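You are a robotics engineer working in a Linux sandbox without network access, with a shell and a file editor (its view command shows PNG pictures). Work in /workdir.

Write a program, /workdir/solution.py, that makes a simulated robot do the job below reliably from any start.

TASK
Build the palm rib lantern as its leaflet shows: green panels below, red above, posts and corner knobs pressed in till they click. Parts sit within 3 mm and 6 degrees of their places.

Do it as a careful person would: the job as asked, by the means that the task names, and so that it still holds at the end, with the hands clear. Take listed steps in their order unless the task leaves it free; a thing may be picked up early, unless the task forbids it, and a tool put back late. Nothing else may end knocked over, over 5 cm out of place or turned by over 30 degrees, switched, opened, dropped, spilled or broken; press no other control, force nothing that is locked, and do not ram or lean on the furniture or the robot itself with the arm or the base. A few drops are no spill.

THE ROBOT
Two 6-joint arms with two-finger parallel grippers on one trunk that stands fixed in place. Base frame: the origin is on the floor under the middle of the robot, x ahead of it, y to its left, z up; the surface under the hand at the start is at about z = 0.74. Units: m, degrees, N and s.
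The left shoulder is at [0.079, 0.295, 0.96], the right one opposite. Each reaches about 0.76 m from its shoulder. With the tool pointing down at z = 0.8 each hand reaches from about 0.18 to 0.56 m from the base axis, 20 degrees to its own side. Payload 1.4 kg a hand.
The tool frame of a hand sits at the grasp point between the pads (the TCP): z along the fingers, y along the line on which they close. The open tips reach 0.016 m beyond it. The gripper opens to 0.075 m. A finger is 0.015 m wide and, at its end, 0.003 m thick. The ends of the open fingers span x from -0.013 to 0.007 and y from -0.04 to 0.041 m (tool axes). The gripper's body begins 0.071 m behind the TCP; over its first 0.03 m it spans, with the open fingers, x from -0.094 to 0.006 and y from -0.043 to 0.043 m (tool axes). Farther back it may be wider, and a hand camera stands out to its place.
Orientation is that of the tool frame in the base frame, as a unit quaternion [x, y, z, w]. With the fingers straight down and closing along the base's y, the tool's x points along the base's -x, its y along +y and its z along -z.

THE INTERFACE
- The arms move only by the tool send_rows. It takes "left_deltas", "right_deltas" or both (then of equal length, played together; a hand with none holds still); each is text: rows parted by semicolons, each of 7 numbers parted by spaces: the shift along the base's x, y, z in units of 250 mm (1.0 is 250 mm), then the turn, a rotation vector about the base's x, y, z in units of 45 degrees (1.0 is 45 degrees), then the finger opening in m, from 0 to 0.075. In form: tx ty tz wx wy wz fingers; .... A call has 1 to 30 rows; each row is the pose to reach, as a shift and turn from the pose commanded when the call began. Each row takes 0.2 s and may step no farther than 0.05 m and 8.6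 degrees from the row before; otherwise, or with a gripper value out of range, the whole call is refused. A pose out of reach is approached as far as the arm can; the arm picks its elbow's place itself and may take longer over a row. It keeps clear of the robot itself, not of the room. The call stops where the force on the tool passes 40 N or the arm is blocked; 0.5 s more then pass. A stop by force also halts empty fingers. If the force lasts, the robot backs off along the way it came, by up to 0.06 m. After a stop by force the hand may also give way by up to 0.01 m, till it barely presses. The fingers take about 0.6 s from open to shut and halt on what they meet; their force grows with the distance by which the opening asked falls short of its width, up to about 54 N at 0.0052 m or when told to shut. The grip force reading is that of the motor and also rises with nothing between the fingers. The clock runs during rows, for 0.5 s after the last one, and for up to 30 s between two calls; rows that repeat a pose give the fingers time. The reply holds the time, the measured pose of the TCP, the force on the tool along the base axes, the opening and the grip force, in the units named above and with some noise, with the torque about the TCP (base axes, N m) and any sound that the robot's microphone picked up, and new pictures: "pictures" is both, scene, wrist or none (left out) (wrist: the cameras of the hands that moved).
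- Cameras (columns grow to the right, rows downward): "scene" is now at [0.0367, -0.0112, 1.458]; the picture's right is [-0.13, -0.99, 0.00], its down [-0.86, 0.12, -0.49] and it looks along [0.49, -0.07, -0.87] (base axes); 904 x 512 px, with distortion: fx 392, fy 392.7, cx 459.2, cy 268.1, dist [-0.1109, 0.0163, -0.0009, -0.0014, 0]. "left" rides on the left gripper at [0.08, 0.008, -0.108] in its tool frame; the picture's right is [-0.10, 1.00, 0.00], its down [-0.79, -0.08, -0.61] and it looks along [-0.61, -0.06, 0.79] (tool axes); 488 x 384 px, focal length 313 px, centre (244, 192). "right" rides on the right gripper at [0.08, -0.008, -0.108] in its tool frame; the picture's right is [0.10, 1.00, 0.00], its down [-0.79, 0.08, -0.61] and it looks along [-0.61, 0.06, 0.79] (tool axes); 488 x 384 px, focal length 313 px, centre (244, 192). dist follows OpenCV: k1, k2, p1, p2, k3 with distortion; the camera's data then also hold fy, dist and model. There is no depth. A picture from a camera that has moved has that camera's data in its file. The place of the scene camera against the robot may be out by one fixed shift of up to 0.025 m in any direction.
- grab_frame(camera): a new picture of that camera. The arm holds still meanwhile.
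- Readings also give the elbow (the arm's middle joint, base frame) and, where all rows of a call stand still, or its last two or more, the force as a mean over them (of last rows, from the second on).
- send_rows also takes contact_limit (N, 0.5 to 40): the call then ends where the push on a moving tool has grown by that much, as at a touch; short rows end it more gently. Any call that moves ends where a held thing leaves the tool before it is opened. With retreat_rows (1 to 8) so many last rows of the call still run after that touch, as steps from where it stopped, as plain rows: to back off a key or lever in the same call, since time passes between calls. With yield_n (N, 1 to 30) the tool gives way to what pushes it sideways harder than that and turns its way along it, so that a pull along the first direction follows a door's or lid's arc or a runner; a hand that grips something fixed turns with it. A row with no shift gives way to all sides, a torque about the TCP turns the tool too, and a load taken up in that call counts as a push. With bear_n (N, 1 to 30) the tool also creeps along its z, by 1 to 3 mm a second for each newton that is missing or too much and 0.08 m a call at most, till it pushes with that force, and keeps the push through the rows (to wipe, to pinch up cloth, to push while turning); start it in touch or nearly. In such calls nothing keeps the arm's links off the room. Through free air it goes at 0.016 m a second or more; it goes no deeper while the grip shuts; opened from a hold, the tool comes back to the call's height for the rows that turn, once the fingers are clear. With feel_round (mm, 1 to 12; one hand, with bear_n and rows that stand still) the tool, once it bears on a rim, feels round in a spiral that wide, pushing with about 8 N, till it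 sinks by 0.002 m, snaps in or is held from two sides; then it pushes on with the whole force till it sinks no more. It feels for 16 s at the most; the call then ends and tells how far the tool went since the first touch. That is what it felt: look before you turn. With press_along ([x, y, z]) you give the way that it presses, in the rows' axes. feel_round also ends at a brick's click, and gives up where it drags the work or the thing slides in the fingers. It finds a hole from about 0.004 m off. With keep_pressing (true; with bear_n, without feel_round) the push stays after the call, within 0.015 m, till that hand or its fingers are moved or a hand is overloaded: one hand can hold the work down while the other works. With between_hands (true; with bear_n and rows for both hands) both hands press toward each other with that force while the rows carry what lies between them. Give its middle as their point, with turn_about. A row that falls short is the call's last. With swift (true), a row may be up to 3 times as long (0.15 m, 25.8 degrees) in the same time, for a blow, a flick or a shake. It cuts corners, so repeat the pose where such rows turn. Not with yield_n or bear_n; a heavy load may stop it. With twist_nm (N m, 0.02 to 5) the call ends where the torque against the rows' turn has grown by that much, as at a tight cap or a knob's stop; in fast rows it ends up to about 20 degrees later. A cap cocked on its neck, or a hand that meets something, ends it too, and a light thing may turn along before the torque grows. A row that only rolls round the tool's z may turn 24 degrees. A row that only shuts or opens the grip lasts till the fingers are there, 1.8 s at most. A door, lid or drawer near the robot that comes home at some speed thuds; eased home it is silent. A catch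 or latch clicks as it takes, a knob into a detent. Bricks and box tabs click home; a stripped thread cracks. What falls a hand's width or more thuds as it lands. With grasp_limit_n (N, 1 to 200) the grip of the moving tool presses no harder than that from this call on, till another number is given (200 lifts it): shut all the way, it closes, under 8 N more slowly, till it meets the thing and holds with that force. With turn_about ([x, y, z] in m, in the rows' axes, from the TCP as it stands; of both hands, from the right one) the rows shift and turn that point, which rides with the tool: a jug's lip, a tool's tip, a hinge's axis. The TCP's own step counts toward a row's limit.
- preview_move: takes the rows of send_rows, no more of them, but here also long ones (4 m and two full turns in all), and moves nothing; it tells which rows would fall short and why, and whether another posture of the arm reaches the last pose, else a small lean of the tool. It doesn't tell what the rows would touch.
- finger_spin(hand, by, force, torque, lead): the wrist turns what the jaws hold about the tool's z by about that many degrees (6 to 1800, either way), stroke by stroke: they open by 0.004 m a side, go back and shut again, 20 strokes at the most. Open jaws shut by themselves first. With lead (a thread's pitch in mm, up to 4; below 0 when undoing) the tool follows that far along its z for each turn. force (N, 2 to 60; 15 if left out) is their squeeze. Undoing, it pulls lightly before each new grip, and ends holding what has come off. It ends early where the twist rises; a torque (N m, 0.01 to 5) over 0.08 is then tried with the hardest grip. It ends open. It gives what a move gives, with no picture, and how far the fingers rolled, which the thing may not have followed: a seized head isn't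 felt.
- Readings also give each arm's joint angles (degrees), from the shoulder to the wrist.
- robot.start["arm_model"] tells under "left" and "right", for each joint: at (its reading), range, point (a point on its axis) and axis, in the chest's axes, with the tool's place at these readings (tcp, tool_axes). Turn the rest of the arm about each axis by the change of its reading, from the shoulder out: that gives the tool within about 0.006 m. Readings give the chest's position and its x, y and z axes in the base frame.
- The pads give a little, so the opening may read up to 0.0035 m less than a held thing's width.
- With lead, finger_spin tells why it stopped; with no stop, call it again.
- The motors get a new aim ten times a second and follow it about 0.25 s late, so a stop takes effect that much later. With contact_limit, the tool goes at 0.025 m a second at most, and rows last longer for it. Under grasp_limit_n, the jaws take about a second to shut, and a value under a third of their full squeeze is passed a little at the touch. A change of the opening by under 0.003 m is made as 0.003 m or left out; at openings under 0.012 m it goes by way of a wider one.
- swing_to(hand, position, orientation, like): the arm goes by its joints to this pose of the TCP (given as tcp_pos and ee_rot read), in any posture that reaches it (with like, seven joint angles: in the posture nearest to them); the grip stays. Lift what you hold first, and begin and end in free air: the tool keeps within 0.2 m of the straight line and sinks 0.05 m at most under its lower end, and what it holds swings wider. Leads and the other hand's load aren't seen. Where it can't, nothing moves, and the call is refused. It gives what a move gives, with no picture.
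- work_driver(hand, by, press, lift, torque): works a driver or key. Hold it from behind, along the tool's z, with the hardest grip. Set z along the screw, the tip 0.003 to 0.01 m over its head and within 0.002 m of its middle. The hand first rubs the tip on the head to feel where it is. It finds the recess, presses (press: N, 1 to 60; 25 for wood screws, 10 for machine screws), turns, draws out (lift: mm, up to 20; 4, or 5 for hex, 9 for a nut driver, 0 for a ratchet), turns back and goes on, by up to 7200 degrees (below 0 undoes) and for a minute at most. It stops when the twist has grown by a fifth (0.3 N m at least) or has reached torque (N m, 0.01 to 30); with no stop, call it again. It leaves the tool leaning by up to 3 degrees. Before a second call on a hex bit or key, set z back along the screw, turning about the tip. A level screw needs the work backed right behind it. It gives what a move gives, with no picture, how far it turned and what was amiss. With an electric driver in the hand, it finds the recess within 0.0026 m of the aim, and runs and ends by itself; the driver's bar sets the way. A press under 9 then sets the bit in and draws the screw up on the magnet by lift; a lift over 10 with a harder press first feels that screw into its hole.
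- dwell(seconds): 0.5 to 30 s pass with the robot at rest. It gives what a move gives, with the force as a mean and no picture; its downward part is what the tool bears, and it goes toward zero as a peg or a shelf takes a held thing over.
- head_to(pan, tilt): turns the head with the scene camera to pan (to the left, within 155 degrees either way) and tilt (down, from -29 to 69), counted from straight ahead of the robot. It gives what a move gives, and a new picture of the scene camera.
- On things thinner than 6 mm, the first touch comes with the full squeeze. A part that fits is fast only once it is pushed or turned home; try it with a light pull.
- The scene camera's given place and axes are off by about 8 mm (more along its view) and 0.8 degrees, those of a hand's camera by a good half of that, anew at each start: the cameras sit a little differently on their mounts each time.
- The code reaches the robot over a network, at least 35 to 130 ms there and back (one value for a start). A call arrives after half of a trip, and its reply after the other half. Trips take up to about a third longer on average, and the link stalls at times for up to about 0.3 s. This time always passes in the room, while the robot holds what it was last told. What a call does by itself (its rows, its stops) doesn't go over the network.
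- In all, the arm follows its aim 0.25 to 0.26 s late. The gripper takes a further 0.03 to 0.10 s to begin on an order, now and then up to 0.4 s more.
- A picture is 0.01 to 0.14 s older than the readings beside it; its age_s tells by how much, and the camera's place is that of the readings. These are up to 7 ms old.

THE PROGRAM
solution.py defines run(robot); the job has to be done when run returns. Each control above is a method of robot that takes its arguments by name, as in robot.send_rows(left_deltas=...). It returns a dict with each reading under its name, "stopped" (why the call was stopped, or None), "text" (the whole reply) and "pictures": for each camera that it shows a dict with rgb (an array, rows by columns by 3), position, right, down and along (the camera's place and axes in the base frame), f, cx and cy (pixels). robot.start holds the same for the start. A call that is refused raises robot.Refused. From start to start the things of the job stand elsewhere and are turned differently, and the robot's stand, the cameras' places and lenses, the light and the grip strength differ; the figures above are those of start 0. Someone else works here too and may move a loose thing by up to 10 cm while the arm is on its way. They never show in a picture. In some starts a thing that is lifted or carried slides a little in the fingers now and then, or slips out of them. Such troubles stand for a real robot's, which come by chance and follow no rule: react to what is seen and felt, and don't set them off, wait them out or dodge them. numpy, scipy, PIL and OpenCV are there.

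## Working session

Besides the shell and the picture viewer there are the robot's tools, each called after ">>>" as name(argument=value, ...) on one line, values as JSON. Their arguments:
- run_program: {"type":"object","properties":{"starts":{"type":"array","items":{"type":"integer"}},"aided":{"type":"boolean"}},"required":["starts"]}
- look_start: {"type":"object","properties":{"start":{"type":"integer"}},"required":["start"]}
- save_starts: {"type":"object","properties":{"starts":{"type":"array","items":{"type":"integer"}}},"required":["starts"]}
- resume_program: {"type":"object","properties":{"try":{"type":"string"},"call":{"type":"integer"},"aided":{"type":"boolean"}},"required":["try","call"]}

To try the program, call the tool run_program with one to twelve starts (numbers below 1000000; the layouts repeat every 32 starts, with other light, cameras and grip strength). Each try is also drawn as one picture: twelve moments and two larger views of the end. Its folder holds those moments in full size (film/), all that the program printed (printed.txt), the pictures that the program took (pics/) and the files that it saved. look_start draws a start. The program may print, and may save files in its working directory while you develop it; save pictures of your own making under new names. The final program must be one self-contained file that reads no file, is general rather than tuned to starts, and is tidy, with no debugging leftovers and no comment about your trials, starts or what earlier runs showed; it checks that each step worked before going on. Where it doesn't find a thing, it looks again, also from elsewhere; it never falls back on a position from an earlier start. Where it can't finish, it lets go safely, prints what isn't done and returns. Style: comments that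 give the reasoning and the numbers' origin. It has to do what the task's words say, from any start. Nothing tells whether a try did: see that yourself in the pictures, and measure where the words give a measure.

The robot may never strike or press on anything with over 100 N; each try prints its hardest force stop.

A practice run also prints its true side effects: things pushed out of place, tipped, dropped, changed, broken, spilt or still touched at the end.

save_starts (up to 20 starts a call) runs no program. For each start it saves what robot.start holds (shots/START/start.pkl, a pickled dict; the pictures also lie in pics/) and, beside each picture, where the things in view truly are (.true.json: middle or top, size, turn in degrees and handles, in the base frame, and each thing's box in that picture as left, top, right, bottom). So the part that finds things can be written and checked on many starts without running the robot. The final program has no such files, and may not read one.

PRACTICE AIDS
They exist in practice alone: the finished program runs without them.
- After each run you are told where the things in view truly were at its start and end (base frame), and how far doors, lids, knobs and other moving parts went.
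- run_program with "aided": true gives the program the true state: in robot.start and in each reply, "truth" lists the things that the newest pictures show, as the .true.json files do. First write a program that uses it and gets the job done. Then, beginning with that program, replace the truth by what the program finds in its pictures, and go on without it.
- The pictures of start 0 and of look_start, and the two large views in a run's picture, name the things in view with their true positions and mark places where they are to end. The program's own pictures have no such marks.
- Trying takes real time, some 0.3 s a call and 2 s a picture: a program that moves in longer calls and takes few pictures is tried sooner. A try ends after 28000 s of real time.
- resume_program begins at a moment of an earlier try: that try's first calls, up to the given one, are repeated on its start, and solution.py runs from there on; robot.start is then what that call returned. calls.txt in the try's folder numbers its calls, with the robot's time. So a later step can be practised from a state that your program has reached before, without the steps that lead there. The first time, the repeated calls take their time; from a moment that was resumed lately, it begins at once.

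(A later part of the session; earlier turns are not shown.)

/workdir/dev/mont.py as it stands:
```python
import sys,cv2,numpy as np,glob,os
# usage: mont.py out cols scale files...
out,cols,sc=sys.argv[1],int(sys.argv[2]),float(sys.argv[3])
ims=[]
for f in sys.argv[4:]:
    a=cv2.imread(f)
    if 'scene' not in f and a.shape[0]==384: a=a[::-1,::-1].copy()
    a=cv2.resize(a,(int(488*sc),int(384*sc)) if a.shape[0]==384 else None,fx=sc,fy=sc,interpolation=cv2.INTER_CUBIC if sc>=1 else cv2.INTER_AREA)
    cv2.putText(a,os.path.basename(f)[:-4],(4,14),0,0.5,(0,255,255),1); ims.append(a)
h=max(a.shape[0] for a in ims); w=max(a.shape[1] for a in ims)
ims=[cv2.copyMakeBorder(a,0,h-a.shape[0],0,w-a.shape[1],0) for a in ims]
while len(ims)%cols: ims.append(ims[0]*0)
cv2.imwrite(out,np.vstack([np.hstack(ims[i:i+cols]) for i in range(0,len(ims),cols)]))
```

```bash
cd /workdir; cat src/p7_plans.py src/p8_skills.py
```

```text
# ------------------------------------------------------------------------------ choosing a grip

STANDOFF = 0.085  # from this far back the open hand's camera sees a part whole
HOVER = 0.018  # a carried part stops this far over its seat's mouth


class Handling:
    """How a kind of part is held and put in; sizes are given in millimetres.

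    points: where on the part the pads may close, across its y axis, with the fingers pitched as in
    pointing(); best_pitch is the pitch that suits its seat.  width lies between the pads, and play
    is how much wider they open.  A part may be let go as far over its seat as one of the drops, and
    the shutting pads may tip it by one of the leans.
    """

    def __init__(self, points, pitches, best_pitch, width, play, squeeze=200, drops=(0,), leans=(0,)):
        rows = np.array([(*point, pitch, rank) for rank, point in enumerate(points) for pitch in pitches], float)
        self.grips = shift(*rows[:, :3].T * MM) @ pointing(0, rows[:, 3]) @ shift(*-GRIP_POINT)
        self.costs = ((rows[:, 3] - best_pitch) / 15) ** 2 + 0.2 * rows[:, 4]
        self.width, self.opening = width * MM, (width + play) * MM
        self.squeeze, self.drops = squeeze, np.array(drops) * MM
        self.leans = shift(z=12 * MM) @ turn("x", leans) @ shift(z=-12 * MM)
        self.lean_costs = np.abs(leans) / 5


HANDLING = {
    # The base is too wide for the hand, which takes it between the recess and an outer face.
    BASE: Handling([(0, 49.2, 27.5), (0, -49.2, 27.5)], range(0, 41, 5), 12, 51.6, 14),
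    CUP: Handling([(0, 0, 20)], range(-10, 56, 5), 12, 44.6, 22, squeeze=12, drops=(0, 3)),
    CANDLE: Handling([(0, 0, 35)], range(-10, 66, 5), 12, 36, 26, squeeze=25),
    # At 10 degrees the fingertips are right under the wrist, which is best for pressing.
    POST: Handling([(0, 0, 105), (0, 0, 92), (0, 0, 120)], range(0, 71, 5), 12, 18, 16),
    # At 22 degrees the hand follows a lower panel farthest down between the posts.
    # The rack's slots let a panel lean by 9 degrees, and each degree adds 4 mm to the reach.
    PANELS[GREEN]: Handling([(0, 0, 53)], range(-10, 61, 5), 22, 6, 22, drops=range(0, 50, 8), leans=(0, 7, -7)),
    PANELS[RED]: Handling([(0, 0, 53)], range(-10, 61, 5), 22, 6, 22, drops=range(0, 20, 8), leans=(0, 7, -7)),
    FRAME: Handling([(0, 57.35, 10.5), (0, -57.35, 10.5)], range(-10, 41, 5), 8, 35.3, 22),
    KNOB: Handling([(0, 0, 13), (0, 0, 16), (-3, 0, 19)], [*range(-10, 51, 5), 52, 54], 12, 20.6, 22),
    ROOF: Handling([(0, 0, 42)], range(-10, 61, 5), 12, 21, 24),
}


class Seat:
    """A place for a part, on a parent or on the table.  entry is how far over it the part first
    meets something."""

    def __init__(self, parent, local, entry=0.0):
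        self.parent, self.local, self.entry = parent, local, entry

    @property
    def pose(self):
        return self.local if self.parent is None else self.parent.pose @ self.local


def spins(kind):
    """The turns that leave a kind of part as it was."""
    return turn("z", np.arange(0, 360, 360 / (kind.turns or 24)))


def backed(tool, distances):
    return tool[..., None, :, :] @ shift(z=-np.asarray(distances))


def raised(tool, heights):
    return shift(z=heights) @ tool[..., None, :, :]


def posture_costs(arm, paths):
    """For paths (..., n, 4, 4) of the tool: small where all joints stay far from their ends."""
    joints = arm.joints_at(paths)
    room = joint_room(joints).min(-1)
    twisted = np.nan_to_num((joints[..., 0, 4] - 90) ** 2 / 50 ** 2 + joints[..., 0, 5] ** 2 / 110 ** 2)
    return np.where(room > 1, (np.maximum(22 - room, 0) / 10) ** 2 + twisted, np.inf)


def gap_cost(gap):
    """The hand arrives within about 2 mm, so less room than that is no room."""
    return np.inf if gap < 2.5 * MM else (max(0.012 - gap, 0) / 0.006) ** 2


def cheapest(bounds, extra, limit=np.inf):
    """The least of bound + extra(index) over an array of bounds, with its index and extra's result."""
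    best = (limit, None, None)
    for flat in np.argsort(bounds, axis=None):
        index = np.unravel_index(flat, bounds.shape)
        if bounds[index] >= best[0] - 0.15:
            break
        cost, result = extra(index, best[0] - bounds[index])
        if bounds[index] + cost < best[0]:
            best = (bounds[index] + cost, index, result)
    return best


def choose(arms, part, seats, limit=np.inf, turning=True):
    """The best way to take a part and put it on one of the seats, or None if none is under the limit.

    A plan holds the part, the arm, the tool's pose in the part's frame before the pads shut (take)
    and after (grip), the seat as given (goal) and as turned for this grip, and how high over it the
    part is let go.  Without turning, the part ends on the seat as it is given.  A part that is held
    keeps its grip.
    """
    handling, turns, top = HANDLING[part.kind], spins(part.kind), seats[0].entry + HOVER
    grips, costs, held = handling.grips, handling.costs, isinstance(part.parent, Arm)
    if held:
        arms, grips, costs = [part.parent], inverse(part.local)[None], np.zeros(1)
    elif not turning:
        grips, costs, turns = np.vstack(turns[:, None] @ grips), np.tile(costs, len(turns)), turns[:1]
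    tipped = np.vstack(handling.leans[:, None] @ turns)
    takes = part.pose @ tipped @ grips[:, None]
    puts = (np.array([seat.pose for seat in seats])[:, None] @ turns)[None] @ grips[:, None, None]
    ways_in = backed(takes, np.linspace(0, STANDOFF, 5))
    ways_up = raised(takes, [0.015, 0.035])
    ways_down = raised(puts, np.linspace(0, top, 4))
    take_bounds = np.array([posture_costs(arm, np.concatenate([ways_in, ways_up], -3)) for arm in arms])
    take_bounds = np.zeros((1, 1, 1)) if held else take_bounds + np.repeat(handling.lean_costs, len(turns))
    put_bounds = np.array([posture_costs(arm, ways_down) for arm in arms])

    def both_ends(index, limit):
        arm, grip = arms[index[0]], index[1]

        def gap(poses, opening, skip=()):
            """Brushing what lies under the hand does no harm, so room below it counts fourfold."""
            joints = arm.joints_at(poses)
            least = arm.gaps(joints, opening, skip, others=arm.PARKED).min() if joint_room(joints).min() > 0 else 0.0
            if not 0 < least < 0.012:
                return least
            return min(4 * least, arm.gaps(joints, opening, skip, others=arm.PARKED, higher=9 * MM).min())

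        def take_cost(k, _):
            if held:
                return 0.0, None
            cost = gap_cost(gap(ways_in[grip][k], handling.opening, [part]))
            return cost + gap_cost(gap(ways_up[grip][k], handling.width, [part])) / 4 if cost < np.inf else cost, None

        def put_cost(k, _):
            best = (np.inf, 0.0)
            for drop in handling.drops:
                if drop / 0.02 < best[0]:
                    tool = shift(z=drop) @ puts[grip][k]
                    path = np.vstack([raised(tool, np.linspace(0, top - drop, 6)), backed(tool, [0.02, 0.04])])
                    best = min(best, (drop / 0.02 + gap_cost(gap(path, handling.width + 8 * MM, [part])), drop))
            return best

        take, spin, _ = cheapest(take_bounds[index], take_cost, limit + take_bounds[index].min())
        if spin is None:
            return np.inf, None
        put, where, drop = cheapest(put_bounds[index], put_cost, limit + put_bounds[index].min())
        if where is None:
            return np.inf, None
        goal, turned = seats[where[0]], turns[spin[0] % len(turns)]
        plan = SimpleNamespace(part=part, arm=arm, take=tipped[spin] @ grips[grip], grip=turned @ grips[grip], goal=goal,
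                               seat=Seat(goal.parent, goal.local @ turns[where[1]] @ inverse(turned), goal.entry), drop=drop)
        return take + put - take_bounds[index].min() - put_bounds[index].min(), plan

    cost, _, plan = cheapest(costs + take_bounds.min(2) + put_bounds.min((2, 3)), both_ends, limit)
    if plan:
        plan.cost = cost
    return plan


# ------------------------------------------------------------------------- taking and putting

def foot_of(kind):
    """A dozen points round a part's lower end."""
    foot = kind.cloud[kind.cloud[:, 2] < 0.02]
    return foot[::len(foot) // 12]


class Worker(Bench):
    """Takes parts and puts them in their seats."""

    def expect(self, cameras, *things):
        """Looks at things and gives up the first that is missing; a holder comes before its contents."""
        things = [thing for thing in things if thing]
        for thing, there in zip(things, self.look(cameras, *things)):
            if there is False:
                self.lose(thing)
                raise Trouble(f"the {thing.kind.name} is not where it was")

    def best_view(self, arm, marks, avoid=None, others=None):
        """True joint angles from which the arm's camera sees most of the marks (points), or None.

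        avoid is another camera's place: the two should look across each other's line of sight.
        """
        target = marks.mean(0)
        views = self.views(arm, target, (0.2, 0.4), (10, 75), 0.4, 1200)
        views = views[arm.apart(views, others) > 0.025]
        cameras = arm.pose_at(views) @ arm.camera.given
        sights = unit(cameras[:, :3, 3] - target)
        # From 35 degrees above, heights still show well and the table lies behind the marks.
        costs = length(cameras[:, :3, 3] - target) / 0.1 + np.maximum(25 - joint_room(views), 0) / 20 + 8 * (sights[:, 2] - 0.57) ** 2
        if avoid is not None:
            costs += 4 * (sights @ unit(avoid - target)) ** 2
        things, blinds = [thing for thing in self.things if thing.parent is not arm], arm.other.blinds()
        own = [SimpleNamespace(kind=kind, pose=shift(y=side * 0.0375)) for side, kind in FINGERS.items()]

        def hindrance(index, limit):
            eye, to_tool = cameras[index][:3, 3], arm.camera.given @ inverse(cameras[index])
            hidden = first_hits(own, arm.camera.given[:3, 3], carry(to_tool, marks))[0] < 1
            if 6 * hidden.mean() < limit:
                hidden |= (first_hits(things, eye, marks)[0] < 0.96) | behind_balls(blinds, eye, marks)
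            if 6 * hidden.mean() > limit or arm.gaps(views[index], 0.075, others=others)[0] < 0.025:
                return np.inf, None
            return 6 * hidden.mean(), views[index]

        return cheapest(np.where(costs.argsort().argsort() < 150, costs, np.inf), hindrance)[2]

    # ---- taking

    def approach(self, plan):
        """Brings the open hand round the part, looking on the way."""
        arm, part = plan.arm, plan.part
        planned, lying = part.pose, part.parent or part
        lying.loosen_about(shift(*lying.pose[:3, 3]), on_table(1 * MM, 0.3))
        arm.travel(arm.joints_at(backed(part.pose @ plan.take, [STANDOFF])[0]), grip=HANDLING[part.kind].opening)
        for distance in (0.03, 0, None):
            self.expect([arm.camera], part)
            if length(part.pose[:3, 3] - planned[:3, 3]) > 0.012:
                raise Trouble(f"the {part.kind.name} has been moved")
            if distance is not None:
                arm.glide(backed(part.pose @ plan.take, [distance])[0])
        arm.settle(part.pose @ plan.take, GRIP_POINT[None], 1.2 * MM, tries=2)

    def seize(self, plan):
        """Shuts the hand on the part, which from then on rides with it."""
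        arm, part = plan.arm, plan.part
        arm.set_grip(0, grasp_limit_n=HANDLING[part.kind].squeeze)
        self.check_hold(arm, part)
        # The pads centre the part and square it up; its place between them stays as it was.
        pads = shift(*GRIP_POINT)
        off = twist_of(inverse(arm.pose @ pads) @ part.pose @ plan.take @ pads)
        part.put(arm, pads @ nudge(off * [1, 0, 1, 0, 1, 0]) @ inverse(plan.grip @ pads), np.zeros(6))
        part.loosen_about(arm.pose @ pads, spread([1 * MM, 0.4 * MM, 1 * MM], [1, 1.5, 1]))
        arm.held = part

    def check_hold(self, arm, part):
        # The pads give, so the opening reads up to 3.5 mm under the width.
        if not -4 * MM < arm.opening - HANDLING[part.kind].width < 2 * MM:
            arm.held = None
            part.hand_over(None)
            self.lose(part)
            raise Trouble(f"the fingers stand {arm.opening / MM:.0f} mm apart, so do not hold the {part.kind.name}")

    def lift(self, arm):
        """Draws the held part straight up till it is free."""
        poses = raised(arm.pose, np.arange(0.02, 0.2, 0.01))
        joints = arm.joints_at(poses)
        joints = joints[np.cumprod(joint_room(joints) > 0) > 0]
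        if not len(joints):
            raise Trouble(f"the {arm.held.kind.name} is too far out to be lifted")
        gaps = arm.gaps(joints, load=arm.load())
        arm.glide(poses[np.argmax(np.minimum(gaps, 0.02) - 1e-4 * np.arange(len(gaps)))], step=0.006)
        self.check_hold(arm, arm.held)

    # ---- putting

    def over(self, plan, heights):
        """The tool's poses that hold the part so high over its seat."""
        return shift(z=heights) @ plan.seat.pose @ inverse(plan.part.local)

    def off_seat(self, part, seat):
        return twist_of(inverse(seat.pose) @ part.pose)

    def measure_held(self, plan, cameras):
        """Looks at the seat and at the part, which may have slid and swung between the pads."""
        arm, part, parent = plan.arm, plan.part, plan.seat.parent
        self.check_hold(arm, part)
        part.loosen_about(arm.pose @ shift(*GRIP_POINT), spread([1.5 * MM, 0.1 * MM, 1.5 * MM], [0.3, 1.5, 0.3]))
        if parent:
            parent.loosen(on_table(0.3 * MM, 0.2))
        in_hand, in_place = self.look(cameras, part, parent or part)
        if parent and in_place is False:
            self.lose(parent)
            raise Trouble(f"the {parent.kind.name} is not where it was")
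        if in_hand is False:
            raise Trouble(f"the {part.kind.name} has shifted in the hand")

    def bring(self, plan):
        """Carries the part to over its seat.  Returns the cameras that can watch it go in."""
        arm, other, top = plan.arm, plan.arm.other, plan.seat.entry + HOVER
        arm.travel(arm.joints_at(self.over(plan, top)))
        self.check_hold(arm, plan.part)
        if plan.seat.parent is None:
            return [arm.camera]
        marks = carry(plan.part.pose, foot_of(plan.part.kind))
        way = arm.joints_at(np.vstack([self.over(plan, np.linspace(0, top, 3)), backed(self.over(plan, plan.drop), [0.04])]))
        view = self.best_view(other, np.vstack([marks, marks - HOVER * Z]), arm.camera.pose[:3, 3], np.nan_to_num(way))
        if view is None:
            return [arm.camera]
        other.travel(view, grip=0.075)
        return [arm.camera, other.camera]

    def lower(self, plan, height, push=0.0, circle=0.0):
        """Lets the part down to a height over its seat; returns the height that it has got to.

        With circle, it goes round a spiral of that radius on the way, to find a mouth that it missed.
        """
        start = self.off_seat(plan.part, plan.seat)[2]
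        count = 24 if circle else 4 + int(min(abs(start - height) / MM, 20))
        poses = self.over(plan, np.r_[np.linspace(start, height, count), [height] * 4])
        along = np.linspace(0, 1, len(poses))
        swerve = circle * np.sin(np.pi * along) * np.exp(6j * np.pi * along)
        plan.arm.shiver(shift(swerve.real, swerve.imag) @ poses, 0.45, push)
        return self.off_seat(plan.part, plan.seat)[2]

    def slide_in(self, plan):
        """Lowers the part by stages, short ones at the mouth; False if it hangs on something.

        The arm gives 0.4 N per millimetre that it is kept from going, so a stage presses but lightly.
        """
        entry = plan.seat.entry
        stages = [entry - depth * MM for depth in (5, 15, 25, 35, 65, 100) if entry - depth * MM > plan.drop + 2 * MM]
        for height in stages + [plan.drop]:
            allowed = height + (3 * MM if height > entry - 6 * MM else 5 * MM)
            if self.lower(plan, height) > allowed and self.lower(plan, height, push=2, circle=2 * MM) > allowed:
                return False
        return plan.drop > 0 or self.lower(plan, 0, push=2.5) < 2.5 * MM

    def insert(self, plan, cameras):
        arm, entry = plan.arm, plan.seat.entry
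        for _ in range(4):
            for height, within in ((entry + 5 * MM, 2 * MM), (entry + 3 * MM, 0.6 * MM)):
                self.measure_held(plan, cameras)
                arm.settle(self.over(plan, height), carry(plan.part.local, foot_of(plan.part.kind)), within)
            if self.slide_in(plan):
                return
            print(f"The {plan.part.kind.name} hangs {self.off_seat(plan.part, plan.seat)[2] / MM:.0f} mm over its seat.")
            arm.glide(self.over(plan, entry + 0.01), step=0.006)
        raise Trouble(f"the {plan.part.kind.name} does not go into its seat")

    def press(self, plan, since):
        """Presses ever harder till a snap is heard after the given call.

        The push leans a little towards the lantern's middle, so that the base cannot tip over its edge.
        """
        way = unit(-Z + 0.08 * unit((plan.seat.parent.pose[:3, 3] - plan.seat.pose[:3, 3]) * [1, 1, 0]))
        for force in (16, 22, 28, 34, 40, None):
            if any("snap" in sound or "click" in sound for sound in self.sounds[since:]):
                return True
            if force and not plan.arm.astray:
                plan.arm.glide(self.over(plan, 0))
                plan.arm.pulse(force * way)
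        return False

    def release(self, plan):
        """Opens the hand and draws it back; the part is taken to stand in its seat."""
        arm, part, seat = plan.arm, plan.part, plan.seat
        arm.glide(self.over(plan, max(self.off_seat(part, seat)[2], 0)))  # unstrained, so that the hand does not spring
        arm.set_grip(HANDLING[part.kind].width + 8 * MM)
        arm.held = None
        local = seat.local if seat.parent else seat.local @ nudge(self.off_seat(part, seat) * [1, 1, 0, 0, 0, 1])
        part.put(seat.parent, local, spread(1 * MM, 1) if seat.parent else on_table(3 * MM, 3))
        arm.glide(backed(arm.pose, [0.04])[0], step=0.008)

    def put(self, plan):
        """Puts the held part in its seat, and looks whether it sits there."""
        part, seat = plan.part, plan.seat
        cameras = self.bring(plan)
        since = len(self.sounds)
        self.insert(plan, cameras)
        clicked = part.kind not in (POST, KNOB) or self.press(plan, since)
        self.release(plan)
        part.loosen(spread([0, 0, 1.5 * MM * bool(seat.parent)], 0))
        self.expect(cameras, seat.parent, part)
        off = self.off_seat(part, seat)
        if seat.parent and (length(off[:3]) > 2.8 * MM or np.degrees(length(off[3:5])) > 4):
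            raise Trouble(f"the {part.kind.name} sits {length(off[:3]) / MM:.0f} mm off its seat")
        if not clicked:
            raise Trouble(f"the {part.kind.name} has not clicked")

    def drag(self, plan):
        """Slides the base to its place: held by one side, it is too heavy to be lifted."""
        arm, base = plan.arm, plan.part
        arm.glide(self.over(plan, 1 * MM), step=0.008)
        self.release(plan)
        self.expect([arm.camera], base)

    def carry_out(self, plan):
        plan.arm.other.park()
        if plan.arm.held is None:
            self.approach(plan)
            self.seize(plan)
            if plan.part.kind is BASE:
                return self.drag(plan)
            self.lift(plan.arm)
        self.put(plan)
```

```bash
cd /workdir; cat src/p9_job.py; cat dev/harness.py dev/x4.py dev/dbg.py dev/replay.py dev/load.py
```

```text
# ------------------------------------------------------------------------------------- the job

def leaflet_steps(base):
    """The leaflet's steps after the base: each kind of part with its seats."""
    corners = shift(*(CORNERS * POST_AT * MM).T)
    walls = turn("z", [0, 90, 180, 270]) @ shift(y=POST_AT * MM)
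    middle = [np.eye(4)]
    foot = BASE_TOP - TENON
    shoulder, peg = foot + POST_SHOULDER, foot + POST_LENGTH
    deck = shoulder + FRAME_TOP
    # Kind, places, height of its underside when home, and height at which it first meets something.
    steps = [(CUP, middle, RECESS_FLOOR, BASE_TOP), (CANDLE, middle, RECESS_FLOOR + CUP_FLOOR, RECESS_FLOOR + 22),
             (POST, corners, foot, BASE_TOP), (PANELS[GREEN], walls, BASE_TOP, peg),
             (PANELS[RED], walls, BASE_TOP + PANEL_HEIGHT, peg), (FRAME, middle, shoulder, peg),
             (KNOB, corners, deck, peg), (ROOF, middle, deck - ROOF_PLUG, deck)]
    return [(kind, [Seat(base, shift(z=home * MM) @ place, (first - home) * MM) for place in places])
            for kind, places, home, first in steps]


class Job(Worker):
    """Makes room, slides the base to where both hands reach all over it, and follows the leaflet."""

    def __init__(self, robot):
        super().__init__(robot)
        self.base, self.fitted = None, {}  # fitted: the part in each seat that is done

    def loose(self):
        return [part for part in self.parts if part.parent is None and part not in self.lost]

    def overlook(self):
        """Clears the scene camera's view, and finds again what is not where it was."""
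        for arm in self.arms:
            if not arm.held:
                arm.park()
        self.overview = self.take_picture(self.head)
        for part in self.loose():
            # Nothing is learnt from this coarse view, whose errors would be the same each time.
            share = self.observe(part, self.overview, self.head, enough=2)
            if share is not None and share < 0.5:
                self.lose(part)
        self.search_picture(self.overview, self.head, self.lost)
        if not self.lost and not any(arm.held for arm in self.arms):
            self.fence(self.overview)

    def hunt(self, part):
        """Searches with the hands' cameras, first where the scene camera cannot see."""
        places = np.array(box(np.arange(0.2, 0.8, 0.08), np.arange(-0.6, 0.5, 0.08), [TABLE]))
        patches = places[:, None] + np.array(box(*[np.linspace(-0.04, 0.04, 5)] * 2, [0.01]))
        hidden = ~self.bare(patches) & (self.wall_gaps(patches.reshape(-1, 3)) > 0).reshape(len(places), -1)
        nearness = length(places - part.pose[:3, 3]) if part.pose[2, 3] else length(places - self.base.pose[:3, 3]) / 3
        for index in np.argsort(nearness / 0.1 - 2 * np.minimum(hidden.mean(1), 0.5))[:16]:
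            arm = self.arms[int(places[index, 1] < 0)]
            arm = arm.other if arm.held else arm
            if not arm.other.held:
                arm.other.park()
            view = self.best_view(arm, patches[index, ::2])
            if view is not None:
                arm.travel(view, grip=0.075)
                self.look([arm.camera])
                self.search_picture(*self.shots[0], self.lost, places[index, :2, None] + [-0.16, 0.16])
            if part not in self.lost:
                return
        raise Trouble(f"the {part.kind.name} is nowhere to be seen")

    def wall_gaps(self, points):
        blocks = self.wall.kind.blocks
        return block_gaps(blocks, self.wall.pose, points) if len(blocks) else np.full(len(points), np.inf)

    # ---- making room

    def crowding(self, spot, part, pose):
        """Whether a part at this pose is in the way of the base's slide to the spot, or of the hands there."""
        cloud = carry(pose, part.kind.cloud) * [1, 1, 0] + (TABLE + 0.01) * Z
        way = between(self.base.pose, spot, np.linspace(0, 1, 12))
        slide = min(block_gaps(BASE.blocks, step, cloud).min() for step in way[1:])
        return slide < 0.012 or (part.kind in HANDLING and block_gaps(BASE.blocks, spot, cloud.mean(0)[None])[0] < 0.05)

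    def work_spot(self):
        """Where the lantern is best built.  The hands reach least far at its top; both reach all of it
        when it stands about 0.34 m out, midway between the shoulders and square to them."""
        quarter = turn("z", 90 * np.round(yaw_of(self.base.pose) / 90))
        places = np.array(box(np.arange(0.31, 0.42, 0.01), np.arange(-0.09, 0.091, 0.015), [TABLE]))
        others = [part for part in self.loose() if part is not self.base]
        racks = self.of_kind(POST_RACK, PANEL_RACK)

        def trouble(index, _):
            spot = shift(*places[index]) @ quarter
            if not self.bare(carry(spot, np.array(box(*[np.linspace(-0.08, 0.08, 7)] * 2, [0]))), self.things).all():
                return np.inf, None
            blockers = [part for part in others if self.crowding(spot, part, part.pose)]
            room = min(block_gaps(rack.kind.blocks, rack.pose, carry(spot, BASE.cloud)).min() for rack in racks)
            if set(blockers) & set(racks):
                return np.inf, None
            return len(blockers) + (max(0.05 - room, 0) / 0.02) ** 2, spot

        spot = cheapest(length((places[:, :2] - [0.34, 0]) / [0.035, 0.04]) ** 2, trouble)[2]
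        if spot is None:
            raise Trouble("there is no room to build the lantern")
        return spot

    def open_places(self, part, spot):
        """Seats on bare table near the part, with room round them and clear of the lantern's spot."""
        places = np.array(box(np.arange(0.22, 0.56, 0.02), np.arange(-0.56, 0.56, 0.02), [TABLE]))
        reach = length(part.kind.cloud[:, :2]).max()
        around = np.vstack([ring(radius, 0, sides=16) for radius in (reach / 2, reach + 0.012)])
        places = places[self.bare(places[:, None] + around, [part]).all(1)]
        others = np.vstack([carry(other.pose, other.kind.cloud[::3]) for other in self.things if other is not part])
        seats = []
        for place in places[np.argsort(length(places - part.pose[:3, 3]))]:
            pose = shift(*place) @ turn("z", yaw_of(part.pose))
            if (all(length(place - seat.pose[:3, 3]) > 0.05 for seat in seats) and len(seats) < 8
                    and length((others - place)[:, :2]).min() > max(reach + 0.025, 0.055)
                    and length(place - spot[:3, 3]) > reach + 0.14 and not self.crowding(spot, part, pose)):
                seats.append(Seat(None, pose))
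        return seats

    def plan_aside(self, part, spot):
        seats = self.open_places(part, spot)
        return choose(self.arms, part, seats) if seats else None

    def next_for_base(self, spot):
        """The next move towards having the base at the spot, or None when it is there."""
        off = twist_of(inverse(spot) @ self.base.pose)
        if length(off[:2]) < 0.015 and abs(np.degrees(off[5])) < 8:
            return None
        blockers = [part for part in self.loose() if part is not self.base and part.kind in HANDLING
                    and self.crowding(spot, part, part.pose)]
        for plan in (self.plan_aside(part, spot) for part in blockers):
            if plan:
                return plan
        if blockers:
            raise Trouble(f"the {blockers[0].kind.name} cannot be put out of the base's way")
        plan = choose(self.arms, self.base, [Seat(None, spot)], turning=False)
        if not plan:
            raise Trouble("the base cannot be reached")
        return plan

    # ---- building

    def next_for(self, kind, seats):
        """The next move towards filling one of the seats, the far ones first."""
        parts = [arm.held for arm in self.arms if arm.held]
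        parts = parts or [part for part in self.of_kind(kind) if part not in self.fitted.values() and part not in self.lost]
        for seat in sorted(seats, key=lambda seat: -seat.pose[0, 3]):
            best = None
            for part in sorted(parts, key=lambda part: length(part.pose[:3, 3] - seat.pose[:3, 3])):
                best = choose(self.arms, part, [seat], best.cost - 0.3 if best else np.inf) or best
            if best:
                return best
        # Where no one grip suits both ends, the part is put down nearer by and taken afresh.
        for part in parts:
            plan = kind not in (POST, *PANELS.values()) and self.plan_aside(part, self.base.pose)
            if plan:
                return plan
        raise Trouble(f"no {kind.name} can be reached")

    def tidy_up(self):
        """After a trouble: gets the hands out into free air, with whatever they hold."""
        for arm in self.arms:
            if arm.held:
                self.lift(arm)
            elif arm.gaps(arm.joints)[0] < 0.02:
                arm.set_grip(min(arm.opening + 0.008, 0.075))
                way_out = backed(arm.pose, [0.04, 0.03, 0.02, 0.01, 0])
                arm.glide(way_out[np.argmax(joint_room(arm.joints_at(way_out)) > 0)], step=0.008)

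    def persist(self, kind, next_move):
        """Carries out moves till none is left, looking over the table before each one."""
        failures = 0
        while True:
            try:
                self.overlook()
                spare = [part for part in self.of_kind(kind) if part not in self.fitted.values()]
                for part in self.lost[:]:
                    if part in self.lost and (part.kind in (BASE, POST_RACK, PANEL_RACK) or set(spare) <= set(self.lost) and part in spare):
                        self.hunt(part)
                plan = next_move()
                if plan is None:
                    return
                self.carry_out(plan)
                if plan.goal.parent is self.base:
                    self.fitted[plan.goal] = plan.part
            except Trouble as trouble:
                failures += 1
                print(f"Trouble: {trouble}.")
                self.tidy_up()
                if failures > 5:
                    raise

    def prepare(self):
        self.survey()
        self.base, = self.of_kind(BASE)
        for arm in self.arms[::-1]:
            self.calibrate(arm)
        self.steps = leaflet_steps(self.base)
        self.spot = self.work_spot()

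    def build(self):
        self.persist(BASE, lambda: self.next_for_base(self.spot)) if not self.fitted else None
        for kind, seats in self.steps:
            def next_move():
                free = [seat for seat in seats if seat not in self.fitted]
                return self.next_for(kind, free) if free else None

            if any(seat not in self.fitted for seat in seats):
                self.persist(kind, next_move)


def run(robot):
    job = Job(robot)
    job.prepare()
    job.build()


# ---- dev harness: call log, checkpoints, overlays
import pickle, os, time, sys
_G = globals()
def _names():
    d = {k: v for k, v in _G.items() if isinstance(v, (type, Kind))}
    d.update({f'PANELS{k}': v for k, v in PANELS.items()}); d.update({f'FINGERS{k}': v for k, v in FINGERS.items()})
    return d
class _P(pickle.Pickler):
    def persistent_id(s, o):
        if isinstance(o, (type, Kind)): return s.ids.get(id(o))
        if isinstance(o, Spy): return 'robot'
        if isinstance(o, Picture): return 'none'
class _U(pickle.Unpickler):
    def persistent_load(s, k): return s.robot if k == 'robot' else None if k == 'none' else _names()[k]
class Spy:
    def __init__(s, robot, n=0): s.r = robot; s.start = robot.start; s.Refused = robot.Refused; s.n = n; s.truth = {}; s.t0 = time.time(); s.t = 0
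    def __getattr__(s, name):
        def f(**kw):
            o = getattr(s.r, name)(**kw); s.n += 1; s.t = o.get('t', s.t); s.last = o
            with open('log.pkl', 'ab') as fh: pickle.dump((s.n, name, kw, {k: ({c: {a: b for a, b in d.items() if a != 'rgb'} for c, d in v.items()} if k == 'pictures' and v else v) for k, v in o.items()}), fh)
            if 'truth' in o and o.get('pictures'): s.truth = o['truth']
            extra = {k: v for k, v in o.items() if not k.startswith(('left_', 'right_', 'chest', 'head', 'left j', 'right j')) and k not in ('t', 'text', 'pictures', 'truth', 'stops so far') and not k.startswith('stopped in') and v}
            if extra: print('   #%d %s %s' % (s.n, name, extra))
            return o
        return f
def save(bench, tag):
    with open(f'ck_{bench.robot.n:04d}_{tag}.pkl', 'wb') as f:
        p = _P(f); p.ids = {id(v): k for k, v in _names().items()}; p.dump(bench)
def load(path, robot):
    with open(path, 'rb') as f:
        u = _U(f); u.robot = Spy(robot, int(os.path.basename(path).split('_')[1])); return u.load()
_look = Bench.look
_obs = World.observe; _sh = {}
def _spy_obs(self, thing, *a, **k):
    r = _obs(self, thing, *a, **k); _sh.setdefault(thing, []).append(r if r is None else round(float(r), 2)); return r
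World.observe = _spy_obs
VERBOSE = True
def _spy_look(self, cameras, *wanted):
    camera = cameras[0]
    before = {t: inverse(camera.pose) @ t.pose for t in self.things}
    self.asked = (cameras, wanted); save(self, 'look'); _sh.clear(); n0 = self.robot.n
    r = _look(self, cameras, *wanted); n = self.robot.n
    if OVERLAYS:
        for k, (pic, c) in enumerate(self.shots): cv2.imwrite(f'ov_{n0 + 1 + k:04d}.jpg', overlay(self, pic, c, s=2 if c.arm else 1), [1, 85])
    if VERBOSE: print('  look #%d' % (n0 + 1), *[c.arm.side if c.arm else 'scene' for c in cameras], *['| %s %s %s' % (t.kind.name, _sh.get(t), np.array2string(mmdeg(twist_of(inverse(before[t]) @ inverse(camera.pose) @ t.pose)), precision=1) if s else s) for t, s in dict(zip(wanted, r)).items() if t in before and t.kind.name != 'finger'])
    return r
OVERLAYS = True
Bench.look = _spy_look
def where(t): return '%s %s yaw %.1f tilt %.1f' % (t.kind.name, (t.pose[:3, 3] * 1e3).round(1), yaw_of(t.pose), tilt_of(t.pose))
def forces(arm): o = arm.bench.robot.last; return 'F %s op %.1f gf %s' % (o.get(arm.side + '_mean force', o[arm.side + '_wrist_force']), arm.opening * 1e3, o[arm.side + '_finger_force'])

# ---- whole job with checkpoints before each move
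CK = None
VERBOSE = True
def tell(p): return '%s %s cost %.1f pitch %d drop %d' % (p.part.kind.name, p.arm.side, p.cost, round(np.degrees(np.arccos(-p.grip[2, 2]))), round(p.drop * 1e3)) + ' from %d,%d' % tuple(p.part.pose[:2, 3] * 1e3) + ' to %d,%d' % tuple(p.goal.pose[:2, 3] * 1e3)
_over = Job.overlook
def _spy_over(self):
    save(self, 'step'); _over(self)
    if self.lost: print('  lost:', [t.kind.name for t in self.lost])
Job.overlook = _spy_over
_carry = Worker.carry_out
def _spy_carry(self, plan):
    print('== #%d t=%.0f real=%.0f' % (self.robot.n, self.robot.t, time.time() - self.robot.t0), tell(plan)); sys.stdout.flush()
    _carry(self, plan)
    print('   done, off seat', mmdeg(self.off_seat(plan.part, plan.seat)))
Worker.carry_out = _spy_carry
_lower = Worker.lower
def _spy_lower(self, plan, height, push=0.0, circle=0.0):
    r = _lower(self, plan, height, push, circle)
    if VERBOSE: print('     lower #%d to %.1f push %.1f circle %.0f ->' % (self.robot.n, height * 1e3, push, circle * 1e3), mmdeg(self.off_seat(plan.part, plan.seat)), forces(plan.arm))
    return r
Worker.lower = _spy_lower
_hold = Worker.check_hold
def _spy_hold(self, arm, part):
    if VERBOSE: print('     hold #%d' % self.robot.n, forces(arm) if arm.side + '_wrist_force' in self.robot.last else '')
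    return _hold(self, arm, part)
Worker.check_hold = _spy_hold
def run(robot):
    if CK: job = load(glob.glob(CK)[0], robot); job.robot = job.robot if isinstance(job.robot, Spy) else None
    else:
        job = Job(Spy(robot)); job.prepare()
    try: job.build()
    finally: save(job, 'end')
import glob


# ---- dev only
np.set_printoptions(precision=2, suppress=True, linewidth=200)
def overlay(world, picture, camera, things=None, s=2, flip=None, match=True):
    im = cv2.resize(picture.rgb.astype(np.uint8)[..., ::-1], None, fx=s, fy=s, interpolation=cv2.INTER_CUBIC)
    for th in things or world.things:
        o = Outline(th, world.things, picture, camera.pose)
        if not len(o.points): continue
        seen = inverse(camera.pose) @ th.pose
        off, found = o.match(picture, seen, 2)
        uv = picture.project(carry(seen, o.points))
        for p, b, f, d in zip(uv, o.bold, found, off):
            good = f and abs(d) < 1.2
            col = ((0, 255, 0) if good else (0, 0, 255)) if b else ((255, 255, 0) if good else (255, 0, 255))
            cv2.circle(im, tuple((((p + .5) * s - .5) * 16).astype(int)), 10 if s < 3 else 22, col, -1, cv2.LINE_AA, 4)
    if flip is None: flip = camera.arm is not None
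    return im[::-1, ::-1].copy() if flip else im
def sheet(ims, cols, name):
    h = max(a.shape[0] for a in ims); w = max(a.shape[1] for a in ims)
    ims = [cv2.copyMakeBorder(a, 0, h - a.shape[0], 0, w - a.shape[1], 0) for a in ims]
    while len(ims) % cols: ims.append(ims[0] * 0)
    cv2.imwrite(name, np.vstack([np.hstack(ims[i:i + cols]) for i in range(0, len(ims), cols)]))
def mmdeg(t): return np.r_[t[:3] * 1e3, np.degrees(t[3:])]
def picdata(path):
    import json
    d = json.load(open(path[:-4] + '.json')); d['rgb'] = cv2.imread(path)[..., ::-1].copy(); return d
def topview(b, name=None, arms=(), s=700):
    im = np.full((int(.9 * s), int(1.4 * s), 3), 255, np.uint8)
    uv = lambda P: np.c_[(.65 - P[:, 1]) * s, (.9 - P[:, 0]) * s].astype(np.int32)
    for k in range(10): cv2.line(im, (0, int(k * .1 * s)), (2000, int(k * .1 * s)), (225, 225, 225))
    for k in range(15): cv2.line(im, (int((k * .1 + .05) * s), 0), (int((k * .1 + .05) * s), 2000), (225, 225, 225))
    for t in b.things:
        for r in t.kind.blocks:
            cv2.polylines(im, [cv2.convexHull(uv(carry(t.pose, r[:3] + np.array(box(*[(-h, h) for h in r[3:6]])))))], True, (0, 0, 200) if t.kind.name == 'wall' else (0, 120, 0) if t.kind.name[0] == 'g' else (0, 0, 0))
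    cv2.line(im, (0, int((.9 - .152) * s)), (2000, int((.9 - .152) * s)), (200, 0, 0))
    for arm, j in arms:
        for p in uv(carry(arm.pose_at(j), hand_balls(arm.sign, .04)[:, :3])): cv2.circle(im, tuple(p), 1, (200, 0, 200))
    if name: cv2.imwrite(name, im)
    return im
# offline: exec this; readlog(run), relook(run, n) -> bench, camera, wanted, picture as at look #n
exec(open('/workdir/dev/load.py').read())
exec(open('/workdir/dev/harness.py').read().split('_look = Bench.look')[0]); exec('def where' + open('/workdir/dev/harness.py').read().split('def where')[1])
def rundir(run): return glob.glob('/workdir/runs/%03d_*' % run)[0] if isinstance(run, int) else '/workdir/runs/' + run
def readlog(run):
    out = {}
    with open(rundir(run) + '/log.pkl', 'rb') as f:
        while True:
            try: e = pickle.load(f); out[e[0]] = e[1:]
            except EOFError: return out
class Fake:
    start = None; Refused = Exception
def reply_at(run, n, log=None):
    log = log or readlog(run); o = log[n][2]
    k = sum(1 for m in log if m < n and log[m][2].get('pictures'))
    fs = sorted([f for f in glob.glob(rundir(run) + '/pics/*.png') if not os.path.basename(f).startswith('000_')], key=lambda f: int(os.path.basename(f).split('_')[0]))
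    fs = fs[-sum(1 for m in log if log[m][2].get('pictures')):]
    for c, d in (o.get('pictures') or {}).items():
        assert c in fs[k]; d['rgb'] = cv2.imread(fs[k])[..., ::-1].copy()
    return o
def relook(run, n):
    """bench, cameras, wanted as before the look whose first picture is call n"""
    b = load(rundir(run) + '/ck_%04d_look.pkl' % (n - 1), Fake); log = readlog(run); k = [n]
    def call(name, **kw):
        o = reply_at(run, k[0], log); k[0] += 1
        for a in b.arms:
            if a.side + '_tcp_pos' in o: a.take_readings(o)
        return o
    b.call = call
    return (b,) + b.asked
import glob,pickle,time,sys
for _f in sorted(glob.glob('/workdir/src/p*.py'))+['/workdir/dev/dbg.py']:
    exec(compile(open(_f).read(),_f,'exec'))
```

```bash
cd /workdir; ls -l --time-style=full-iso runs/028_start0 | sed -n '1,8p'; ls -lt --time-style=full-iso runs/028_start0 | head -8; ls -ltr --time-style=full-iso runs/028_start2 | head -5;  ls -lt --time-style=full-iso runs/028_start2 | head -5; cat runs/028_start2/printed.txt | head -60; cat dev/cal.py dev/cal2.py; df -h /workdir | tail -1
```

```text
total 271884
-rw-r--r-- 1 agent agent   18128 1970-01-01 00:00:00.000000000 +0000 calls.txt
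-rw-r--r-- 1 agent agent 1416827 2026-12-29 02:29:22.751211234 +0000 ck_0006_look.pkl
-rw-r--r-- 1 agent agent 1416855 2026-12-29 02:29:30.222373847 +0000 ck_0009_look.pkl
-rw-r--r-- 1 agent agent 1416870 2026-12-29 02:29:37.139780535 +0000 ck_0012_look.pkl
-rw-r--r-- 1 agent agent 1416874 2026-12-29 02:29:41.055445130 +0000 ck_0014_look.pkl
-rw-r--r-- 1 agent agent 1416884 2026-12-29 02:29:44.318180531 +0000 ck_0016_look.pkl
-rw-r--r-- 1 agent agent 1416898 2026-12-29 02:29:50.886251569 +0000 ck_0019_look.pkl
total 271884
drwxr-xr-x 2 agent agent    4096 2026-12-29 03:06:46.052310115 +0000 film
-rw-r--r-- 1 agent agent 1425281 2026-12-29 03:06:11.869818052 +0000 ck_0799_end.pkl
-rw-r--r-- 1 agent agent 3594334 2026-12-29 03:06:11.752308475 +0000 log.pkl
drwxr-xr-x 2 agent agent   20480 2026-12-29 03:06:11.737843366 +0000 pics
-rw-r--r-- 1 agent agent 1425266 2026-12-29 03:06:03.265934722 +0000 ck_0796_step.pkl
-rw-r--r-- 1 agent agent  107399 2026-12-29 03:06:03.263093647 +0000 ov_0796.jpg
-rw-r--r-- 1 agent agent   33840 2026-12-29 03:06:03.263093647 +0000 printed.txt
total 35796
-rw-r--r-- 1 agent agent 1380096 1970-01-01 00:00:00.000000000 +0000 film.png
-rw-r--r-- 1 agent agent    1273 1970-01-01 00:00:00.000000000 +0000 calls.txt
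-rw-r--r-- 1 agent agent  108879 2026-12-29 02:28:50.123323955 +0000 solution.py
-rw-r--r-- 1 agent agent 1416827 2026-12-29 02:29:25.604775166 +0000 ck_0006_look.pkl
total 35796
drwxr-xr-x 2 agent agent    4096 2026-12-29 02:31:40.860209473 +0000 film
-rw-r--r-- 1 agent agent 1421311 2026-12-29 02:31:22.697432908 +0000 ck_0062_end.pkl
-rw-r--r-- 1 agent agent    3245 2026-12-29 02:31:22.697432908 +0000 printed.txt
-rw-r--r-- 1 agent agent  262114 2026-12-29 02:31:22.692698591 +0000 log.pkl
  look #7 right | base [0.9] [ -2.2 -12.8 -11.8  -2.4   1.5  -0.1]
  look #9 right | post rack [0.98] [-2.9 -6.1 -4.6  0.2  1.  -0.5]
  look #11 right | top frame [1.0] [ 2.3 -3.5  4.8  0.5 -0.4  0.3]
  look #13 right | base [0.0, 0.92, 0.58, 0.9] [ 1.  -6.5  2.2 -0.   0.5 -0.5]
  look #18 right | post rack [0.03, 0.93, 0.06, 0.9] [ 8.8  3.1 12.4 -0.1 -0.7  0.3]
  look #22 right | top frame [0.92] [-1.6 -0.4 -1.4  0.2  0.2 -0. ]
  look #24 right | base [0.83] [-3.1  0.7  0.8  0.4  0.3  0.3]
  look #26 right | post rack [1.0] [-2.6  1.3 -1.3  0.2  0.3  0.2]
  look #29 left | base [0.93] [ -3.  -18.1  -2.2  -0.5  -1.4  -0.3]
  look #31 left | panel rack [0.96] [-1.4 -3.8 13.  -0.8 -0.4  0.3]
  look #33 left | base [0.95] [-0.7  4.4 -4.5 -0.   1.9  0.3]
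  look #35 left | panel rack [0.92] [ 0.  -1.9 -1.7 -0.3 -0.  -0.3]
  look #37 left | base [0.76, 0.83] [-0.5  3.4  0.5  0.4 -0.1  0.1]
  look #39 left | panel rack [0.63, 0.44] [-1.7 -0.5  2.   0.   0.  -0.1]
  look #41 left | base [0.99] [ 0.3  1.2  1.6  0.  -0.   0. ]
  look #43 left | panel rack [0.77, 0.72] [ 1.  -0.1  0.8  0.1 -0.2 -0.1]
  lost: ['knob']
== #45 t=135 real=109 knob right cost 0.0 pitch 10 drop 0 from 418,-68 to 399,-379
  look #47 right | knob [1.0] [ 0.5 -1.4  1.3  0.2 -0.1 -0.1]
  look #49 right | knob [1.0] [ 1.1  0.5  1.2  0.2 -0.2  0.1]
  look #51 right | knob [0.98] [ 0.5 -0.5  0.7  0.1 -0.1 -0.1]
     hold #53 F [-1.61, -1.28, 0.28] op 19.8 gf 52.0
     hold #54 F [-0.26, 0.0, -1.57] op 19.8 gf 52.2
     hold #55 F [0.52, -0.23, 0.91] op 19.8 gf 51.9
     hold #55 F [0.52, -0.23, 0.91] op 19.8 gf 51.9
  look #56 right | knob [1.0] [-0.9 -0.6  1.7 -0.2  0.5  0. ]
     hold #58 F [0.6, 0.3, 0.7] op 19.8 gf 52.3
  look #59 right | knob [1.0] [-0.2 -0.1  0.1 -0.1  0.1 -0. ]
     lower #61 to 0.0 push 0.0 circle 0 -> [-0.21 -0.45  0.78 -0.23 -0.07 -0.13] F [-1.2, 0.1, 0.1] op 19.8 gf 51.8
     lower #62 to 0.0 push 2.5 circle 0 -> [-0.19 -0.73  0.6  -0.19 -0.17  0.2 ] F [-2.5, 0.2, 3.0] op 19.8 gf 51.5
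Traceback (most recent call last):
  File "solution.py", line 2109, in run
    try: job.build()
         ~~~~~~~~~^^
  File "solution.py", line 1972, in build
    self.persist(BASE, lambda: self.next_for_base(self.spot)) if not self.fitted else None
    ~~~~~~~~~~~~^^^^^^^^^^^^^^^^^^^^^^^^^^^^^^^^^^^^^^^^^^^^^
  File "solution.py", line 1953, in persist
    self.carry_out(plan)
    ~~~~~~~~~~~~~~^^^^^^
  File "solution.py", line 2091, in _spy_carry
    _carry(self, plan)
    ~~~~~~^^^^^^^^^^^^
  File "solution.py", line 1771, in carry_out
    self.put(plan)
    ~~~~~~~~^^^^^^
  File "solution.py", line 1746, in put
    clicked = part.kind not in (POST, KNOB) or self.press(plan, since)
                                               ~~~~~~~~~~^^^^^^^^^^^^^
  File "solution.py", line 1721, in press
    way = unit(-Z + 0.08 * unit((plan.seat.parent.pose[:3, 3] - plan.seat.pose[:3, 3]) * [1, 1, 0]))
                                 ^^^^^^^^^^^^^^^^^^^^^
AttributeError: 'NoneType' object has no attribute 'pose'
# cal.py run [upto]: free camera fits of the calibration pictures against true poses; then the arm model in batch
exec(open('/workdir/dev/replay.py').read())
from scipy.optimize import least_squares
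def measure(run, upto):
    log=readlog(run); out=[]
    for f in sorted(glob.glob(rundir(run)+'/ck_*_look.pkl')):
        n=int(os.path.basename(f).split('_')[1])+1
        if n>upto: break
        b,cams,w=relook(run,n); c=cams[0]; pic=b.take_picture(c); t=w[0]
        if t.kind not in (BASE,FRAME,POST_RACK,PANEL_RACK): continue
        P0=c.pose; S0=inverse(P0)@t.pose; best=None
        for k in range(3):
            s=b.snapshot(); t.loosen(spread(.008,2)); b.observe(t,pic,c,enough=0); t.loosen(spread(.002,.5)); sh=b.observe(t,pic,c,enough=0)
            S=inverse(c.pose)@t.pose; o=Outline(t,b.things,pic,c.pose); tw,info,pull,_=o.fit(pic,S,np.diag(spread(.002,.5)**2),np.zeros(6))
            if best is None or sh>best[0]: best=(sh,S@nudge(tw),info)
            b.restore(s)
        print(n,c.arm.side,t.kind.name,round(best[0],2),mmdeg(twist_of(inverse(S0)@best[1])),c.arm.read)
        out.append(dict(n=n,side=c.arm.side,name=t.kind.name,S=best[1],info=best[2],read=c.arm.read,slack=c.arm.slack,given=c.given,pose=t.pose,share=best[0]))
    return out
if __name__=='__main__':
    run=sys.argv[1]; M=measure(run,int(sys.argv[2])); pickle.dump(M,open('/tmp/cal_%s.pkl'%run,'wb'))
exec(open('/workdir/dev/replay.py').read())
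from scipy.optimize import least_squares
def batch(M,side,extra=(),show=True):
    M=[m for m in M if m['side']==side and m['share']>.8]; sg=SIDES[side]; names=sorted({m['name'] for m in M}); P0={m['name']:m['pose'] for m in M}
    prior=np.r_[np.full(6,2.5),[.01,.08,.08,.3,.5,.01],[.05]+[.03]*5,spread(.004,[.7,.7,.001]),spread([.0032,.0032,.0065],.27),np.tile(spread([.02,.02,.0001],[.05,.05,3]),len(names))]
    mean=np.zeros(len(prior)); mean[6:12]=Linkage.SAG; mean[12:18]=Linkage.BACKLASH
    k0=len(prior)
    if 'wide' in extra: prior[6:18]=[.01,.3,.3,2,2,2]+[.3]*6
    if 'gain' in extra: prior=np.r_[prior,np.full(6,.02)]; mean=np.r_[mean,np.zeros(6)]
    if 'geo' in extra: prior=np.r_[prior,np.tile(spread(.002,.5),3)]; mean=np.r_[mean,np.zeros(18)]
    sh=shift(*SHOULDER*[1,sg,1])
    def tws(x):
        x=mean+x*prior; out=[]
        for m in M:
            q=m['read']+x[:6]+x[6:12]*gravity_torques(sg,m['read'])+x[12:18]*m['slack']
            if 'gain' in extra: q=q+x[k0:k0+6]*(m['read']-[0,30,80,60,90,0])
            T=tool_pose(sg,q)
            if 'geo' in extra:
                L=link_poses(sg,q)
                for j,i in ((2,4),(1,3),(0,2)): T=L[i]@nudge(x[-18:].reshape(3,6)[j])@inverse(L[i])@T
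            C=sh@nudge(x[18:24])@inverse(sh)@T@m['given']@nudge(x[24:30]); i=names.index(m['name'])
            P=P0[m['name']].copy(); P=shift(P[0,3],P[1,3],TABLE)@turn('z',yaw_of(P))@nudge(x[30+6*i:36+6*i])
            out.append(twist_of(inverse(m['S'])@inverse(C)@P))
        return out
    W=[np.linalg.cholesky(np.linalg.inv(np.linalg.inv(m['info']+np.eye(6))+np.diag(spread(.0004,.1)**2))).T for m in M]
    r=least_squares(lambda x:np.r_[np.concatenate([w@t for w,t in zip(W,tws(x))]),x],np.zeros(len(prior)))
    x=mean+r.x*prior; print(side,extra,'chi2 %.0f prior %.0f n %d'%((r.fun**2).sum(),(r.x**2).sum(),6*len(M)))
    if show:
        print(' off',x[:6],'sag',x[6:12],'bl',x[12:18],'\n stand',mmdeg(x[18:24]),'cam',mmdeg(x[24:30]),x[k0:])
        for m,t in zip(M,tws(r.x)): print('  ',m['n'],m['name'][:6],mmdeg(t))
if __name__=='__main__':
  for run in sys.argv[1:]:
    M=pickle.load(open('/tmp/cal_%s.pkl'%run,'rb'))
    for side in SIDES:
        batch(M,side)
        for e in (['wide'],['gain'],['geo']): batch(M,side,e,False)
/dev/vda        252G  2.7G   79G   4% /
```

```bash
cd /workdir; ls runs/028_start2 | head -80; cat runs/028_start2/pics/000_right.json runs/028_start0/pics/000_right.json;  cat runs/028_start2/pics/000_left.json runs/028_start0/pics/000_left.json; python3 dev/mont.py /tmp/m.png 2 0.8 runs/028_start2/ov_0007.jpg runs/028_start2/ov_0013.jpg runs/028_start2/ov_0024.jpg runs/028_start2/ov_0039.jpg
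```

```text
calls.txt
ck_0006_look.pkl
ck_0008_look.pkl
ck_0010_look.pkl
ck_0012_look.pkl
ck_0017_look.pkl
ck_0021_look.pkl
ck_0023_look.pkl
ck_0025_look.pkl
ck_0028_look.pkl
ck_0030_look.pkl
ck_0032_look.pkl
ck_0034_look.pkl
ck_0036_look.pkl
ck_0038_look.pkl
ck_0040_look.pkl
ck_0042_look.pkl
ck_0043_step.pkl
ck_0046_look.pkl
ck_0048_look.pkl
ck_0050_look.pkl
ck_0055_look.pkl
ck_0058_look.pkl
ck_0062_end.pkl
film
film.png
log.pkl
ov_0007.jpg
ov_0009.jpg
ov_0011.jpg
ov_0013.jpg
ov_0018.jpg
ov_0022.jpg
ov_0024.jpg
ov_0026.jpg
ov_0029.jpg
ov_0031.jpg
ov_0033.jpg
ov_0035.jpg
ov_0037.jpg
ov_0039.jpg
ov_0041.jpg
ov_0043.jpg
ov_0047.jpg
ov_0049.jpg
ov_0051.jpg
ov_0056.jpg
ov_0059.jpg
pics
printed.txt
solution.py
{"position": [0.2002, -0.4487, 1.0885], "right": [-0.0948, 0.9954, -0.0128], "down": [0.7869, 0.0827, 0.6115], "along": [0.6098, 0.0479, -0.7911], "f": 313.2, "cx": 244.0, "cy": 192.0, "age_s": 0.037}{"position": [0.2394, -0.1015, 1.0707], "right": [-0.0993, 0.9951, 0.0044], "down": [0.786, 0.0758, 0.6136], "along": [0.6102, 0.0644, -0.7896], "f": 313.2, "cx": 244.0, "cy": 192.0, "age_s": 0.036}{"position": [0.2466, 0.2295, 1.0706], "right": [0.0981, 0.9952, 0.0024], "down": [0.7858, -0.079, 0.6133], "along": [0.6105, -0.0583, -0.7898], "f": 313.2, "cx": 244.0, "cy": 192.0, "age_s": 0.031}{"position": [0.2512, 0.2227, 1.0928], "right": [0.0988, 0.9951, -0.0061], "down": [0.7874, -0.0744, 0.612], "along": [0.6085, -0.0653, -0.7909], "f": 313.2, "cx": 244.0, "cy": 192.0, "age_s": 0.02}
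```

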